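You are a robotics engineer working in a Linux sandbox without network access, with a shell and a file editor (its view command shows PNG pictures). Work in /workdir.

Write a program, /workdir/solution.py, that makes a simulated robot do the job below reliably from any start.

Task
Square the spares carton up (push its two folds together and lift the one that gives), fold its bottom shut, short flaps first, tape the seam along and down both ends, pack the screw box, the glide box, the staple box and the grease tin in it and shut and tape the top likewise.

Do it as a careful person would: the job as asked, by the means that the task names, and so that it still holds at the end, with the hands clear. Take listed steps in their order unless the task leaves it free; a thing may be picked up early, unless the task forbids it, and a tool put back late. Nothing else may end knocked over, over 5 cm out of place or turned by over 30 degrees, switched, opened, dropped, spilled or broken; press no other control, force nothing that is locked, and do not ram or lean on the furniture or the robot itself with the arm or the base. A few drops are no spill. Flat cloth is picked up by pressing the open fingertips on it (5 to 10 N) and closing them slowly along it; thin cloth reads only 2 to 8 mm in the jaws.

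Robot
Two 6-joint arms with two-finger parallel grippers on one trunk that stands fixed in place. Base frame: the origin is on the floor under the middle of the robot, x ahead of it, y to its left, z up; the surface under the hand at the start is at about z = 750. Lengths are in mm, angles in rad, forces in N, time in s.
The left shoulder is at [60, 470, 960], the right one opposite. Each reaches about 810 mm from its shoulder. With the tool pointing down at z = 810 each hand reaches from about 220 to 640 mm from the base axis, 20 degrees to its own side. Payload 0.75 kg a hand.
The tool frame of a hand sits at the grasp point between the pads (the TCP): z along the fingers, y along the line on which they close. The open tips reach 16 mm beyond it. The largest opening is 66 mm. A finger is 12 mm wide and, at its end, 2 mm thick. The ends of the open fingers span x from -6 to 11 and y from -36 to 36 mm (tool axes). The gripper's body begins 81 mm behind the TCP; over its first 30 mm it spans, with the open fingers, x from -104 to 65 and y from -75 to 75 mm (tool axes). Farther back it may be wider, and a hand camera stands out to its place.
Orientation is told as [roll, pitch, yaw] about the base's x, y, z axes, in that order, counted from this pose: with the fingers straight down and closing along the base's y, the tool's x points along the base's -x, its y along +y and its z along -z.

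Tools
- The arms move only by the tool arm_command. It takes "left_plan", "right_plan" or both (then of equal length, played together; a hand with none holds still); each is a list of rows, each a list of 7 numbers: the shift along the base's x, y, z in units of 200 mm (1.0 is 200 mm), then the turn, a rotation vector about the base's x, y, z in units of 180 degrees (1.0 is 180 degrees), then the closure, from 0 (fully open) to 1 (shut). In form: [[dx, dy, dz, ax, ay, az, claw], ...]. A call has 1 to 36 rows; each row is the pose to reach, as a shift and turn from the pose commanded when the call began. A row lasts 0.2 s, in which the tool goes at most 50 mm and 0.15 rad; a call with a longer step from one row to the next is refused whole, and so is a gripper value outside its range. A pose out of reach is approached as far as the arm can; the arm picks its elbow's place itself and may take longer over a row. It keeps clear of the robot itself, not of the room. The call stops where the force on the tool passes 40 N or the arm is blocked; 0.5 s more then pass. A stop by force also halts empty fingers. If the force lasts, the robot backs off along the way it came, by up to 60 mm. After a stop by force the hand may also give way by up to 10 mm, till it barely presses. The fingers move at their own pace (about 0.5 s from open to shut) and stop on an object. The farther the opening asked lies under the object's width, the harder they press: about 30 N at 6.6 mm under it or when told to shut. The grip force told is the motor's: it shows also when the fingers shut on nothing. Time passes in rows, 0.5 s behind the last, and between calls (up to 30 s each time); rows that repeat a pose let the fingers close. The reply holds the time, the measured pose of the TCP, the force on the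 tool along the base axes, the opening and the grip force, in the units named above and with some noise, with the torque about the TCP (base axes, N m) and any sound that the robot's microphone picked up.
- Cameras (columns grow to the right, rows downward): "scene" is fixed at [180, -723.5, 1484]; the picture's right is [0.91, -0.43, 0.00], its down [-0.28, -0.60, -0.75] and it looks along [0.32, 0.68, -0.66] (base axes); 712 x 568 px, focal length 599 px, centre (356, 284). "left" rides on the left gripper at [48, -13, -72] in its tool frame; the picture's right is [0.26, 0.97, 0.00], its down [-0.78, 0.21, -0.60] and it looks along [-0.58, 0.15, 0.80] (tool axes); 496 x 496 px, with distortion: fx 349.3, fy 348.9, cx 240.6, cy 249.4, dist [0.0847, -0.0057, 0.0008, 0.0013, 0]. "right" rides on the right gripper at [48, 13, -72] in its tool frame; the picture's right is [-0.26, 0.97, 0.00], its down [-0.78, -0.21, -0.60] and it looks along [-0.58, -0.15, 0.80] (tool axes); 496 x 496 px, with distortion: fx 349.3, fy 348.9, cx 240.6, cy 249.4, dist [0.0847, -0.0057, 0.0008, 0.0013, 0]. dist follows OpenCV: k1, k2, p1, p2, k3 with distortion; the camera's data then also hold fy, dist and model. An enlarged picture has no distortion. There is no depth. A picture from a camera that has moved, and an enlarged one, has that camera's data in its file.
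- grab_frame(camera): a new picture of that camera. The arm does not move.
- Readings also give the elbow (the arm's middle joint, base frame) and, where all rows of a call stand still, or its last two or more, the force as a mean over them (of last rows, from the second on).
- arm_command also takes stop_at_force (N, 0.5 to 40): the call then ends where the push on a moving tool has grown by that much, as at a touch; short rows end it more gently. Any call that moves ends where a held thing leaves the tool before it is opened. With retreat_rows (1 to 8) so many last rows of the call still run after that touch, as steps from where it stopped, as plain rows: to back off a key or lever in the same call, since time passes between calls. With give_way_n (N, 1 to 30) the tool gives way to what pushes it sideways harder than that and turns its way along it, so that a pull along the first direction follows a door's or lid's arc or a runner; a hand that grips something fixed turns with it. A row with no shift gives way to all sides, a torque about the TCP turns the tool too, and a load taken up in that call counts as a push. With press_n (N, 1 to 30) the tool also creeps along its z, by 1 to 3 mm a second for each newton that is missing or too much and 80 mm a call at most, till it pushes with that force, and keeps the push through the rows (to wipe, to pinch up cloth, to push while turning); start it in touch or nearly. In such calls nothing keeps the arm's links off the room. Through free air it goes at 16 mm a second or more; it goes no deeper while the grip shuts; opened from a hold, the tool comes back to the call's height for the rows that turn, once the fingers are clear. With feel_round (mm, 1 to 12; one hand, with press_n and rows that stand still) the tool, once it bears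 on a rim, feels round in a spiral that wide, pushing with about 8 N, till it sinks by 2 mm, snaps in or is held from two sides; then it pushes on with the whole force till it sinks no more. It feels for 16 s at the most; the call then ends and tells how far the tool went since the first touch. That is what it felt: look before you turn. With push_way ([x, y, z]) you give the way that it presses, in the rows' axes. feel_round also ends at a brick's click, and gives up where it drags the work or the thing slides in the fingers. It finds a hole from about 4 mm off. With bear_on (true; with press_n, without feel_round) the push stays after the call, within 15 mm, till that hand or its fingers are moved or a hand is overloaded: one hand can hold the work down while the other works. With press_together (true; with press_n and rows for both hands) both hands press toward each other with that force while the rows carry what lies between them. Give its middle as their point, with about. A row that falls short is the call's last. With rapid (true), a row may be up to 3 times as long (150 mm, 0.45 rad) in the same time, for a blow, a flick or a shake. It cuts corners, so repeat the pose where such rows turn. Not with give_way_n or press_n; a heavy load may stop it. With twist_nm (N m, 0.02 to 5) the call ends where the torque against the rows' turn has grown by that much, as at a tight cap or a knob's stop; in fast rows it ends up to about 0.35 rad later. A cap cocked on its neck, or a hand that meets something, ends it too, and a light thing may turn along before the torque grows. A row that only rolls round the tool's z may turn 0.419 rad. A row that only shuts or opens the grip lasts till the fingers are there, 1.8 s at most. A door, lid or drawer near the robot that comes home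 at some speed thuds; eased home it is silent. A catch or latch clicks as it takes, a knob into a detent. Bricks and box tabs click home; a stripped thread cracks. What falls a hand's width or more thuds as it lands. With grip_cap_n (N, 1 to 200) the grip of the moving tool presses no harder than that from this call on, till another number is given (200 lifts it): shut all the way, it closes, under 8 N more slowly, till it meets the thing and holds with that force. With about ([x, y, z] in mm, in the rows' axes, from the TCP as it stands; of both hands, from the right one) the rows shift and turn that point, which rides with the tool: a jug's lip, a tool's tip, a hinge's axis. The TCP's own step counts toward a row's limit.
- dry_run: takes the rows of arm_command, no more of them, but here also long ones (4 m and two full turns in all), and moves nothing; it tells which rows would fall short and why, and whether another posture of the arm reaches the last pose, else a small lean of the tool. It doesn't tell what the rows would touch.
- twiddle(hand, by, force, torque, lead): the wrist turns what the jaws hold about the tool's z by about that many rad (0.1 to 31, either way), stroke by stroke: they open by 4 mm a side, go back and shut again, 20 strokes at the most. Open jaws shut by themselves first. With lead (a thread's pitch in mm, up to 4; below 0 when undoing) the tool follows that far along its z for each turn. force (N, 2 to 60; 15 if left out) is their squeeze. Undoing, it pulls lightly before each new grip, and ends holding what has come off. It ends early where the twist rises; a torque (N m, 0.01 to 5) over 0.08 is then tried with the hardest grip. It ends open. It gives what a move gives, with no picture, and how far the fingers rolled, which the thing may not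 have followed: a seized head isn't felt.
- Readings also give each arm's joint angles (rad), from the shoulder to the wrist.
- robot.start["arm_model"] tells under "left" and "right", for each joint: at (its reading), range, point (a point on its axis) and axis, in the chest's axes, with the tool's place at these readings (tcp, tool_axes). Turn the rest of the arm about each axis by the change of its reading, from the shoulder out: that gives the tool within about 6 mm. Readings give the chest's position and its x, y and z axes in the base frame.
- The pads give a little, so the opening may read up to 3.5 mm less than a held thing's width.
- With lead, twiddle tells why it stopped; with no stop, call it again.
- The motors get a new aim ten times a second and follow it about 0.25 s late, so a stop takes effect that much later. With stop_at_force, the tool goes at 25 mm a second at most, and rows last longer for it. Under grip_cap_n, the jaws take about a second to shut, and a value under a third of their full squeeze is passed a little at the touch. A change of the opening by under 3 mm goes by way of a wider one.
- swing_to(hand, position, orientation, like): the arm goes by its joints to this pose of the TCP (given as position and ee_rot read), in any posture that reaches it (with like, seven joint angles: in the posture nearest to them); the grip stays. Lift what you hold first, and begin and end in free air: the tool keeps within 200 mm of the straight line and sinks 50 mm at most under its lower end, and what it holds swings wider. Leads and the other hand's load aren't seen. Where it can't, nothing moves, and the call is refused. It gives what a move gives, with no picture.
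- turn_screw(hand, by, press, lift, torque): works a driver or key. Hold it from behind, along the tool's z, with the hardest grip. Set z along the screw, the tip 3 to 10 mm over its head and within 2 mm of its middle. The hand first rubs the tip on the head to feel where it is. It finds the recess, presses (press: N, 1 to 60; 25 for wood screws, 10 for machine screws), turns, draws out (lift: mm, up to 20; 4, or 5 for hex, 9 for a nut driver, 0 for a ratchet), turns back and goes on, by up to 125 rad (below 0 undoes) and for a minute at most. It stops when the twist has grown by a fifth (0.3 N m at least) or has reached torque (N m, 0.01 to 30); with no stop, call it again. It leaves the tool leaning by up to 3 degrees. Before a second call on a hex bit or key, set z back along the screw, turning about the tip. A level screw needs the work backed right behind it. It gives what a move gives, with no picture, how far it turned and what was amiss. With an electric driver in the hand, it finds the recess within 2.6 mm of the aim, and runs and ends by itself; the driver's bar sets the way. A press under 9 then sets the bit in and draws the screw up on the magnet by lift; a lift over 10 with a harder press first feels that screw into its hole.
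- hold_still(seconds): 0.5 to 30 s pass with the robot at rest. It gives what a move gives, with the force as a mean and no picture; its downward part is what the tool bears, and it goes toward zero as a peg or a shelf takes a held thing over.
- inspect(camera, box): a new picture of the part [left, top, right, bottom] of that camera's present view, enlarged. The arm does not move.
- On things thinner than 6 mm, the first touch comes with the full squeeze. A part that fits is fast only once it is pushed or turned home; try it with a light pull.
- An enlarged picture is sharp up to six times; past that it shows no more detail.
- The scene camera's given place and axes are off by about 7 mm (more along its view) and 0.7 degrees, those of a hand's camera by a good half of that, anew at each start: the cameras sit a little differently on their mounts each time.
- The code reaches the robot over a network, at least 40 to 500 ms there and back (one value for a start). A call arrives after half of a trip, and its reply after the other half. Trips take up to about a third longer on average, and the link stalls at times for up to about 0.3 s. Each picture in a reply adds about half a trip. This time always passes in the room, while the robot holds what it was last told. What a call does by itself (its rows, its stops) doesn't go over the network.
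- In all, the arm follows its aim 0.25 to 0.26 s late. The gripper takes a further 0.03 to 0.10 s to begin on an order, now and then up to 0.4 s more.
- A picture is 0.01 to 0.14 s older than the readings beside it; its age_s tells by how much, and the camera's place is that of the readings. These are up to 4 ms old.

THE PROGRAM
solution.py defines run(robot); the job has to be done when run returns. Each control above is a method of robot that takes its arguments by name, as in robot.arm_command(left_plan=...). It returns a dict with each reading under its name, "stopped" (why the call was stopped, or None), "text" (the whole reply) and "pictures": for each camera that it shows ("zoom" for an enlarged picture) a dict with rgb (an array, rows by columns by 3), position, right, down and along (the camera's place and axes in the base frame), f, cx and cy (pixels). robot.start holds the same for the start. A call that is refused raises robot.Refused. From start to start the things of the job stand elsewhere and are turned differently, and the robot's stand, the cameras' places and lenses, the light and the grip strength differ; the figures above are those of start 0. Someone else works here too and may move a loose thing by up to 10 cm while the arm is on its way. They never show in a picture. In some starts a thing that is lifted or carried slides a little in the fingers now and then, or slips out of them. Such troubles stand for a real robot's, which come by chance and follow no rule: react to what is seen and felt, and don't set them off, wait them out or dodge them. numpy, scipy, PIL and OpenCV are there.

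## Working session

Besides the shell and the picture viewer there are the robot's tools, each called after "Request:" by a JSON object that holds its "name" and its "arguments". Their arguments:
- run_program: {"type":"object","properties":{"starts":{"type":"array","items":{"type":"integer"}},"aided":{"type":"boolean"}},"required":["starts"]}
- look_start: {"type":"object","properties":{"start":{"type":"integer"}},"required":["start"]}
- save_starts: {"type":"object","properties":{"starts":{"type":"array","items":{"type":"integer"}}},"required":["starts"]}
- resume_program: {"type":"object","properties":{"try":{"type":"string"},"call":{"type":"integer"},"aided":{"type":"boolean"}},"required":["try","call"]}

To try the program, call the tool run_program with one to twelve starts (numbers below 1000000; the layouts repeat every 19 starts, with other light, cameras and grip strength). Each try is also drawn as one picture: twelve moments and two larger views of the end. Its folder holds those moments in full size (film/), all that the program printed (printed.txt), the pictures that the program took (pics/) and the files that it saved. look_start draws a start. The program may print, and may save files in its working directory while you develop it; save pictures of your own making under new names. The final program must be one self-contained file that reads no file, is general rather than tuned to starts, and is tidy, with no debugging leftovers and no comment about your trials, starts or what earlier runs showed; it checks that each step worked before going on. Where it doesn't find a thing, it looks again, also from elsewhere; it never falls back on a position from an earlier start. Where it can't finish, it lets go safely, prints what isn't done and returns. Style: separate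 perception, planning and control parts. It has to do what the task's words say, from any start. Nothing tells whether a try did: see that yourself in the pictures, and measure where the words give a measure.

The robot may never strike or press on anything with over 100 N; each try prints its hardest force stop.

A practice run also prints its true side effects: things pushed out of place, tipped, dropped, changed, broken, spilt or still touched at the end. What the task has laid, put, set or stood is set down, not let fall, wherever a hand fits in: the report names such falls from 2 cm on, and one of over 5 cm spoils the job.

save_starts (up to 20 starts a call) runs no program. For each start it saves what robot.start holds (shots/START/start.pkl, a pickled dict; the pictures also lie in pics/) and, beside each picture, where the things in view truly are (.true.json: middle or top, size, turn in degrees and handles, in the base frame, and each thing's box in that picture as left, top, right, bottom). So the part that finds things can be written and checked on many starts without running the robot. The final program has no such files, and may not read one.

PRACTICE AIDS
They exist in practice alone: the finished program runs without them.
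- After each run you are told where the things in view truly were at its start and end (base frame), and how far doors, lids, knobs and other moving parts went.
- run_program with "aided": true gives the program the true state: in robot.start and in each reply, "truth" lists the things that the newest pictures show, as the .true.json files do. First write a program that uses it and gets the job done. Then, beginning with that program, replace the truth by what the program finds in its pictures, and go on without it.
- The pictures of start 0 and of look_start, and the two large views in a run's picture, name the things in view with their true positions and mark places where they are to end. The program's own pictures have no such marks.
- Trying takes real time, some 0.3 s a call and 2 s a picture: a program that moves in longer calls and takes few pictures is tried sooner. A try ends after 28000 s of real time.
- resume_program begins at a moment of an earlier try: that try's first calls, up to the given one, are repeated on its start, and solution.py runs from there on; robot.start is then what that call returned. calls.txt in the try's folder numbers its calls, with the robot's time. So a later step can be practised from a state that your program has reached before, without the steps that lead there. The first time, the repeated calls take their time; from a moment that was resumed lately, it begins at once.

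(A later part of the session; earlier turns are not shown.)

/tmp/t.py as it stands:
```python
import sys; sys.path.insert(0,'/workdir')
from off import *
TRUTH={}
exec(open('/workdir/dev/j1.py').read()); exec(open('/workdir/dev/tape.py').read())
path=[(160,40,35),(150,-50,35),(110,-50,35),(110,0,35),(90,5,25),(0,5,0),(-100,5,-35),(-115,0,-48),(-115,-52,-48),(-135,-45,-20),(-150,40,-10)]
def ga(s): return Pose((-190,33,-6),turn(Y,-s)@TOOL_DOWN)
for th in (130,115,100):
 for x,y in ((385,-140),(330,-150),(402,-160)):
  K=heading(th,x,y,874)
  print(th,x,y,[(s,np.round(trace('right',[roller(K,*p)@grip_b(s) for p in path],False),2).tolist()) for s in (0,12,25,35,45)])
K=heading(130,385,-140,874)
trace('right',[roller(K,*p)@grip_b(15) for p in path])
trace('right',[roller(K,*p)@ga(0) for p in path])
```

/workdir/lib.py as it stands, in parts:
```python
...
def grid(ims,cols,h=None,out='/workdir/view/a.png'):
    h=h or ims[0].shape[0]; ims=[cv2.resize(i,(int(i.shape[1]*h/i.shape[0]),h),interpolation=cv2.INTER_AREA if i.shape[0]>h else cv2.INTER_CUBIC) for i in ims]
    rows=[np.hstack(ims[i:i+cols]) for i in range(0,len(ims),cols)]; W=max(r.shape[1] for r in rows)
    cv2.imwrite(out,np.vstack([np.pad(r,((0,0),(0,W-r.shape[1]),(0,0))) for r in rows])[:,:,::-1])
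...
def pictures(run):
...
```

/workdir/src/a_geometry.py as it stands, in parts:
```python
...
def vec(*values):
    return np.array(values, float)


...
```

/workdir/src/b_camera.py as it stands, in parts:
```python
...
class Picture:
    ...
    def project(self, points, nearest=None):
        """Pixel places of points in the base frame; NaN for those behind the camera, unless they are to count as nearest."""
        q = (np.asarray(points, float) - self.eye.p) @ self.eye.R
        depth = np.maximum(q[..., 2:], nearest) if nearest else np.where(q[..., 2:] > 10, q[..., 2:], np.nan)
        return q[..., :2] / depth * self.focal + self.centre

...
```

```bash
cd /workdir && cat dev/dbg.py dev/t.py dev/x1.py lib.py
```

```text
import pickle
LOG = open('log.txt', 'w')
def log(*a):
    print(*a, file=LOG, flush=True)
def r1(v):
    return np.round(np.asarray(v, float), 1).tolist()
def r0(v):
    return ','.join('%d' % round(x) for x in v)
def note(A, tag, sides=SIDES):
    r = A.last
    s = '%s t=%.0f' % (tag, r['t'])
    for h in sides:
        m, c = A.pose(h), A.command(h)
        s += ' | %s p=%s e=%s a=%.1f F=%s o=%.1f' % (h[0], r0(m.p), r0(m.p - c.p), np.degrees(m.gap(c)[1]), r0(A.force(h)), A.opening(h))
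    log(s)
TRUTH = {}
def snap(A, tag='', cam='scene', box=None):
    pic = A.look(cam, box); r = Ear.last
    snap.n = getattr(snap, 'n', 0) + 1
    cv2.imwrite('v%02d_%s.jpg' % (snap.n, tag), pic.rgb[:, :, ::-1], [1, 92])
    now = {t['name'].replace('spares carton ', ''): t for t in r.get('truth', [])}
    s = ' '.join('%s=%.0f' % (''.join(w[0] for w in n.split()), t['now']) for n, t in sorted(now.items()) if 'now' in t and (abs(t['now']) > 4 and 'flap' in n or n == 'left wall'))
    for n in ('spares carton', 'red tape gun'):
        if n in now: s += ' | %s %s y%d t%s' % (n[-3:], r0(now[n]['centre']), now[n]['yaw'], now[n]['tilt'])
    log('  snap', snap.n, tag, s)
    return pic
def around(A, p, r):
    c = around.cam; u, v = c.project(p); k = c.focal[0] * r / np.linalg.norm(p - c.eye.p)
    return [max(0, u - k), max(0, v - k * .8), min(712, u + k), min(568, v + k * .8)]
def begin(robot, errors=None):
    E = Ear(robot); E.start = dict(robot.start)
    if 'left_position' not in E.start: E.start.update(robot.hold_still(seconds=.5))
    if 'left' not in E.start.get('pictures', {}) or 'right' not in E.start['pictures']:
        E.start['pictures'] = {s: robot.grab_frame(camera=s)['pictures'][s] for s in SIDES}
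    A = Ear.A = Arms(E)
    Ear.take(robot.start)
    if errors is not None:
        A.calibration.errors = np.array(errors)
    pickle.dump(E.start, open('start.pkl', 'wb'))
    A.claw = {s: 0.0 if A.opening(s) > 60 else 1.0 for s in SIDES}
    around.cam = A.look('scene')
    return A
class Ear:
    def __init__(self, robot): self.r = robot; self.start = robot.start; self.Refused = robot.Refused
    @staticmethod
    def take(r): TRUTH.update({t['name'].replace('spares carton ', ''): t for t in r.get('truth', [])})
    def __getattr__(self, name):
        f = getattr(self.r, name)
        def call(**k):
            out = Ear.last = f(**k); Ear.take(out)
            rec = {a: b for a, b in out.items() if a != 'text'}
            if 'pictures' in rec: rec['pictures'] = {n: {**p, 'rgb': cv2.imencode('.png', p['rgb'])[1]} for n, p in rec['pictures'].items()}
            with open('rec.pkl', 'ab') as fh:
                pickle.dump((name, k, rec, {s: (c.p, c.R) for s, c in Ear.A.sent.items()}, Ear.A.calibration.errors), fh)
            for l in out['text'].split('\n'):
                if l.startswith('heard'): log('      ~', '%.1f' % out['t'], l)
            if out.get('stopped'): log('      ! stopped', str(out['stopped'])[:90])
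            if any('out of reach' in key for key in out): log('      ! out of reach')
            return out
        return call
def flat_truth():
    c = TRUTH['spares carton']; return level(*c['centre'][:2], TABLE, c['yaw'])
def box_truth():
    c = TRUTH['spares carton']; a = turn(Z, c['yaw']) @ X
    lw = TRUTH['left wall']; d = vec(*lw['centre']) - vec(*c['centre'])
    if d @ a > 0: a = -a
    n = np.cross(Z, a); n *= np.sign(n @ d)
    t = lw['now']
    p = vec(*c['centre']) + 76.75 * (n * sin(t) + a * cos(t))
    return Pose(p, np.column_stack([a, np.cross(Z, a), Z]))
def kpose(K): return '%s yaw %.0f' % (r0(K.p), K.yaw)
def calibrated(robot):
    A = begin(robot); pics, doubt = survey(A); log('CAL %.2f' % doubt, np.round(A.calibration.errors, 5).tolist()); around.cam = pics[-1]
    return A
def tips(A, K, tag):
    log('   ', tag, 't=%.0f' % A.last['t'], [r0(K.inv() @ (A.pose(s) @ vec(-3, 0, 16))) for s in SIDES], [r0(A.force(s) @ K.R) for s in SIDES])
def things_truth():
    return [Thing(n, level(*TRUTH[n]['centre'], TRUTH[n]['yaw']), TRUTH[n]['size']) for n in ('screw box', 'glide box', 'staple box', 'grease tin') if n in TRUTH]
def tube_truth(A):
    snap(A, 'look'); now = {t['name'].replace('spares carton ', ''): t for t in Ear.last['truth']}
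    if 'left wall' in now and 'right wall' in now:
        l, r = (vec(*now[n]['centre']) for n in ('left wall', 'right wall')); K = level(*(l + r) / 2, bearing(r - l))
    else:
        c, b = TRUTH['spares carton'], TRUTH['back wall']; K = level(*(vec(*c['centre']) + vec(*b['centre'])) / 2, wrap(c['yaw'] + 70, 180) - 70)
    log('   tube', kpose(K)); return K
def dbg(J, F, tag):
    A = J.arms; snap(A, tag, box=around(A, F.flat @ vec(20, 0, 60), 290))
    log('     tips', r0(F.flat.inv() @ (A.pose('left') @ F.left_tip)), r0(F.flat.inv() @ (A.pose('right') @ F.RIGHT_TIP)), 'F', r0(A.force('left') @ F.flat.R), r0(A.force('right') @ F.flat.R))
def look(J, K, tag, y=0, cam='scene'):
    A = J.arms; snap(A, tag, cam, box=around(A, K.p + vec(0, 0, 50), 220) if cam == 'scene' else None)
    log('     tips', [r0(K.inv() @ (A.pose(s) @ vec(3, y, 16))) for s in SIDES], 'F', [r0(A.force(s) @ K.R) for s in SIDES], 'o', r0([A.opening(s) for s in SIDES]))
def goals(x0, z): return [level(np.clip(x0 - 15, 335, 410) - dx, y, z, yaw) for y in (-140, -165, -190, -215) for dx, yaw in ((0, -90), (15, -82))]
def squared(A, J):
    for higher in (0, -1.2, 1.2, 0):
        F = Folds(flat_truth(), things_truth())
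        if J.lift_fold(F, higher): break
        snap(A, 'fail')
    else: raise Trouble('flat')
    J.overbend(F); return tube_truth(A)
CALS = {3: [-0.03116, 6e-05, 0.00137, 0.04718, 0.04098, 0.00616, -1.45747, -1.02282, -2.85704, -0.00068, -0.00227, -0.00126, 0.0111, 0.00426, -0.00264, 0.00238, -0.01788, 0.07342, 5.67014, -2.41342, 2.3945, -0.00521, 0.00018, -0.00081, 2.65512, 4.87017, 13.06769, -0.00502, -0.0165, -0.0008],
 6: [-0.01697, -0.01125, 0.00333, 0.01628, 0.02305, 0.00437, -1.47577, 3.15749, -13.33942, 0.00111, 0.00178, 0.00183, 0.02615, -0.00311, -0.00659, -0.04821, -0.01874, -0.04166, -3.50786, 0.54028, -0.70083, 0.00373, -0.00176, -0.00063, 1.90778, -0.66462, 1.40949, -0.01146, -0.00186, -0.01072]}
FLAT = {3: level(350, -94, 750, -89), 6: level(429, -200, 750, -90)}
def gun_truth():
    g = TRUTH['red tape gun']; return level(*g['centre'], g['yaw']) @ Pose((141.5, -50.5, 0))
def true_gun(G):
    g = TRUTH['red tape gun']
    def make(x): return Pose(G.p + x[:3], spin(x[3:] / 100) @ G.R)
    def res(x):
        T = make(x); yaw = math.radians(g['yaw'])
        return np.r_[T @ vec(-141.5, 50.5, 0) - g['centre'], T @ vec(-234.5, 33, 0) - g['handles'][0], math.degrees(math.acos(T.R[2, 2])) - g['tilt'],
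                     57 * (T.R[1, 0] * math.cos(yaw) - T.R[0, 0] * math.sin(yaw)), x[3:] * .03]
    return make(least_squares(res, np.zeros(6)).x)
def tlog(J, S, s):
    A, K = J.arms, S.box; snap(A, 'tape', box=around(A, K.p + vec(0, 0, 50), 230))
    G = A.pose('right') @ S.hold.inv(); T = K.inv() @ true_gun(G); z = T.R[:, 2]; top = vec(0, 0, 51.5)
    log('     want %s lead %s read %s TRUE %s' % (r0(s), r0(S.lead), r0(K.inv() @ G.p - top), r0(T.p - top)), 'lean %.0f yaw %.1f tilt %.1f' % (math.degrees(math.atan2(-T.R[0, 0], -T.R[2, 0])), math.degrees(math.asin(z[0])), math.degrees(math.asin(z[2]))),
        'F', r0(A.force('right') @ K.R), 'M', r1(A.last['right_moment'] @ G.R), 'slip', r0(np.degrees(rotvec(G.R.T @ K.R @ T.R))), 'left', r0(K.inv() @ (A.pose('left') @ vec(3, 0, 16)) - top), r0(A.force('left') @ K.R))
def view(A, side, target, toward, distance, tag='view'):
    P = viewpoint(side, A.calibration.mount[side], target, toward, distance, A.command(side)); log('   view', r0(P.p), r1(posture(side, P)))
    A.swing(side, P); return snap(A, tag, side)
def resync(A):
    for s in SIDES: A.swing(s, A.pose(s), A.flipped[s])
def hold_truth(A):
    snap(A, 'gun'); H = gun_grip(48); H2 = true_gun(A.pose('right') @ H.inv()).inv() @ A.pose('right'); log('H', r1(H2.p), r1(np.degrees(rotvec((H2 @ H.inv()).R)))); return H2
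def glog(J, H):
    A = J.arms; snap(A, 'gun', 'right'); note(A, 'put', ['right']); T = true_gun(A.pose('right') @ H.inv()); log('    gun', r0(T.p), r0(np.degrees(rotvec(T.R))), 'hold', r0((T.inv() @ A.pose('right')).p))
def item_truth(n):
    t = TRUTH[n]; size, yaw = list(t['size']), t['yaw']
    if size[1] > size[0]: size, yaw = [size[1], size[0], size[2]], yaw + 90
    return Thing(n, level(*t['centre'], yaw), size)
def taped(A, J, K):
    top = Strip.TOP
    A.swing('left', finger(K, 'left', (40, 0, 170), 44)); view(A, 'right', vec(410, -520, 780), -Z, 400); G = gun_truth()
    J.take_gun(G); A.go('right', A.command('right') + (1130 - A.command('right').p[2]) * Z)
    S = Strip(K, gun_grip(48)); A.reach(right=S.hand(*S.NEAR[0]) + 100 * Z); A.go('right', S.hand(*S.NEAR[0]))
    S.hold = hold_truth(A)
    J.hold_down(finger(K, 'left', (25, 0, top), 44), 0, 16); S.box = K = tube_truth(A)
    J.tape(S)
    A.move(A.pose('left') + 100 * Z, A.pose('right') + 130 * Z); snap(A, 'end', box=around(A, K.p + vec(0, 0, 50), 200))
    A.reach(right=S.hand(120, 120, 0), claw={'left': 0}); view(A, 'left', K @ vec(-113, 0, 10), K.R @ vec(1, 0, -1.2), 230)
    J.put_gun(G, S.hold)
def run(robot):
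    A = begin(robot, CALS[3]); J = Job(A, None); resync(A)
    B = Bench(FLAT[3]); K = tube_truth(A); K.p[2] = 799
    J.drag(K, B.work_places(799)[0]); K = tube_truth(A)
    J.splay_long_flaps(K); K = tube_truth(A)
    view(A, 'left', vec(384, 304, 780), -Z, 330)
    left = {n: item_truth(n) for n in Packing.PLACES}
    for n in Packing.PLACES:
        left.pop(n)
        while True:
            P = Packing(item_truth(n)); J.fetch(P, list(left.values())); snap(A, 'stand')
            if TRUTH[n]['centre'][0] < 200: break
            view(A, 'left', vec(384, 304, 780), -Z, 330)
        P.on_stand.p[:2] = TRUTH[n]['centre'][:2]
        J.stow(P, K); K = tube_truth(A); log(n, r0(K.inv() @ vec(*TRUTH[n]['centre'])), TRUTH[n]['yaw'], TRUTH[n]['tilt'])
    log('PACKED', A.last['t'])
    J.fold_short_flaps(K, True); K = tube_truth(A); J.fold_long_flaps(K, True); K = tube_truth(A)
    log('FOLDED', A.last['t'])
    taped(A, J, K)
    view(A, 'right', K @ vec(113, 0, 10), K.R @ vec(-1, 0, -1.2), 230)
import os; os.environ['OMP_NUM_THREADS']=os.environ['OPENBLAS_NUM_THREADS']='1'
import glob,pickle,json,time,sys
for f in sorted(glob.glob('/workdir/src/*.py')): exec(compile(open(f).read(),f,'exec'))
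np.set_printoptions(precision=2,suppress=True,linewidth=200)
def trace(side, ways, show=True, n=8, flipped=False):
    q0=None; worst=9; fast=0
    for i,(a,b) in enumerate(zip(ways[:1]+ways[:-1],ways)):
        for s in np.linspace(0,1,n+1)[1:]:
            P=a.toward(b,s); q=posture(side,P,flipped)
            if q0 is not None: fast=max(fast,np.abs(q-q0).max())
            q0=q; worst=min(worst,leeway(side,P,flipped))
        if show: print(i,P.p.round(),round(stretch(side,P)),q)
    return round(worst,2),round(fast,2)
def grid(ims,cols,h=None,out='/workdir/view/a.png'):
    h=h or ims[0].shape[0]; ims=[cv2.resize(i,(int(i.shape[1]*h/i.shape[0]),h),interpolation=cv2.INTER_AREA if i.shape[0]>h else cv2.INTER_CUBIC) for i in ims]
    rows=[np.hstack(ims[i:i+cols]) for i in range(0,len(ims),cols)]; W=max(r.shape[1] for r in rows)
    cv2.imwrite(out,np.vstack([np.pad(r,((0,0),(0,W-r.shape[1]),(0,0))) for r in rows])[:,:,::-1])
def records(run):
    out=[]; fh=open(glob.glob(f'/workdir/runs/{run}*/rec.pkl')[0],'rb')
    while True:
        try: out.append(pickle.load(fh))
        except EOFError: return out
def pictures(run):
    out=[]; R=records(run); C=Calibration(pickle.load(open(glob.glob(f'/workdir/runs/{run}*/start.pkl')[0],'rb'))); C.errors=R[-1][4][:24]
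    last=None
    for i,(name,k,r,sent,err) in enumerate(R):
        if 'left_joint angles' in r: last=r
        for n,p in r.get('pictures',{}).items():
            side=k['camera']
            if side not in SIDES or last is None: continue
            q=posture(side,camera_pose(p)@C.mount[side].inv(),joint_angles(last,side)[4]<0)
            P=Picture({**p,'rgb':cv2.imdecode(p['rgb'],1)},side,q,last[side+'_opening']); P.reply=r; P.cal=C; P.call=i; P.last=last
            P.truth={t['name'].replace('spares carton ', ''): t for t in r.get('truth', [])}; out.append(P)
    try: C._balance(out[:16])
    except Exception: pass
    C.cast={s:np.nan_to_num(c,nan=1) for s,c in C.cast.items()}
    for P in out: C.place(P)
    return out
def draw(shape,pic,k=1):
    im=cv2.resize(pic.rgb,None,fx=k,fy=k,interpolation=cv2.INTER_CUBIC); im[cv2.resize(pic.clear,None,fx=k,fy=k)<.5]//=2; im[cv2.resize(pic.clear,None,fx=k,fy=k)<.5,2]+=40
    for sh in shape if isinstance(shape,list) else [shape]:
        if sh is None: continue
        parts=sh.parts(); o=Outline(parts,pic)
        if len(o.rows)==0: continue
        g,pl=o.edges(parts,3)
        for p,gg,w in zip(pic.project(o.points(parts)),g,pl): cv2.circle(im,tuple(np.round(((p+.5)*k-.5)*4).astype(int)),5,(0,255,0) if w>.5 and abs(gg)<2.2 else (255,0,255),-1,shift=2)
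    return im
```

```bash
cd /workdir && ls runs | tail -32 | tr '\n' ' '; cat > /tmp/p1.py <<'E'
from lib import *
ims=[]
for run in ('057_start6','057_start3'):
    P=pictures(run)
    for p in P[:16]:
        t=p.truth.get('glide box')
        if t is None or p.side!='left': continue
        c=p.project(vec(*t['centre']))
        if not (60<c[0]<440 and 60<c[1]<400): continue
        x,y=int(np.clip(c[0]-120,0,256)),int(np.clip(c[1]-120,0,256))
        ims.append(p.rgb[y:y+240,x:x+240])
print(len(ims)); grid(ims[:8],4,480)
E
PYTHONPATH=. python3 /tmp/p1.py
```

```text
046_start16 047_start16 048_start16 049_start16 049_start5 050_start7 051_start7 052_start17 052_start6 053_start3 054_start3 054_start6 055_start0 055_start3 055_start6 056_start0 056_start3 056_start6 057_start3 057_start6 058_start3 059_start3 060_start3 061_start3 062_start3 063_start3 064_start3 065_start3 066_start3 067_start3 068_start3 069_start3 Traceback (most recent call last):
  File "/tmp/p1.py", line 1, in <module>
    from lib import *
  File "/workdir/lib.py", line 3, in <module>
    for f in sorted(glob.glob('/workdir/src/*.py')): exec(compile(open(f).read(),f,'exec'))
                                                     ~~~~^^^^^^^^^^^^^^^^^^^^^^^^^^^^^^^^^^
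  File "/workdir/src/a_geometry.py", line 5, in <module>
    import cv2
ModuleNotFoundError: No module named 'cv2'
```

View /workdir/view/a.png

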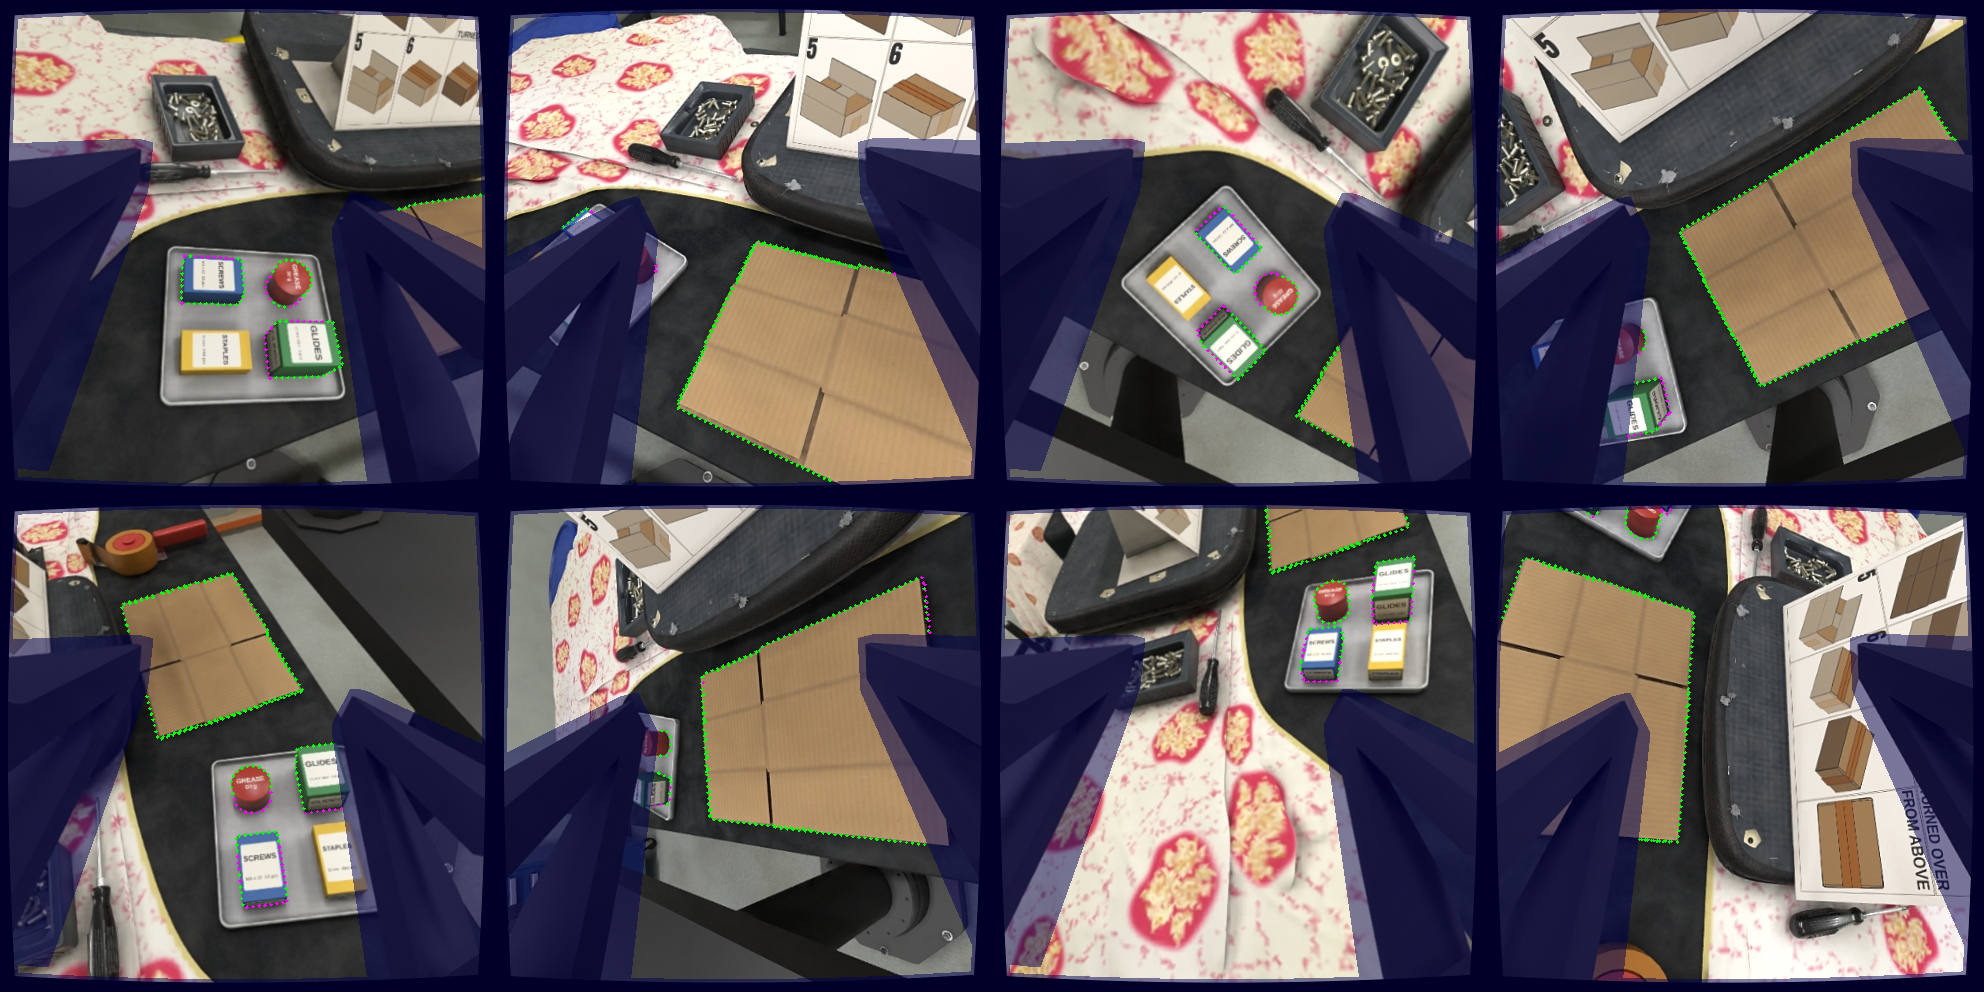

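```bash
cd /workdir && echo $PYTHONPATH; cat > py <<'E'
#!/bin/bash
cd /workdir; PYTHONPATH=/workdir:$PYTHONPATH exec python3 "$@"
E
chmod +x py; ./py /tmp/p1.py
```

```text
10
```

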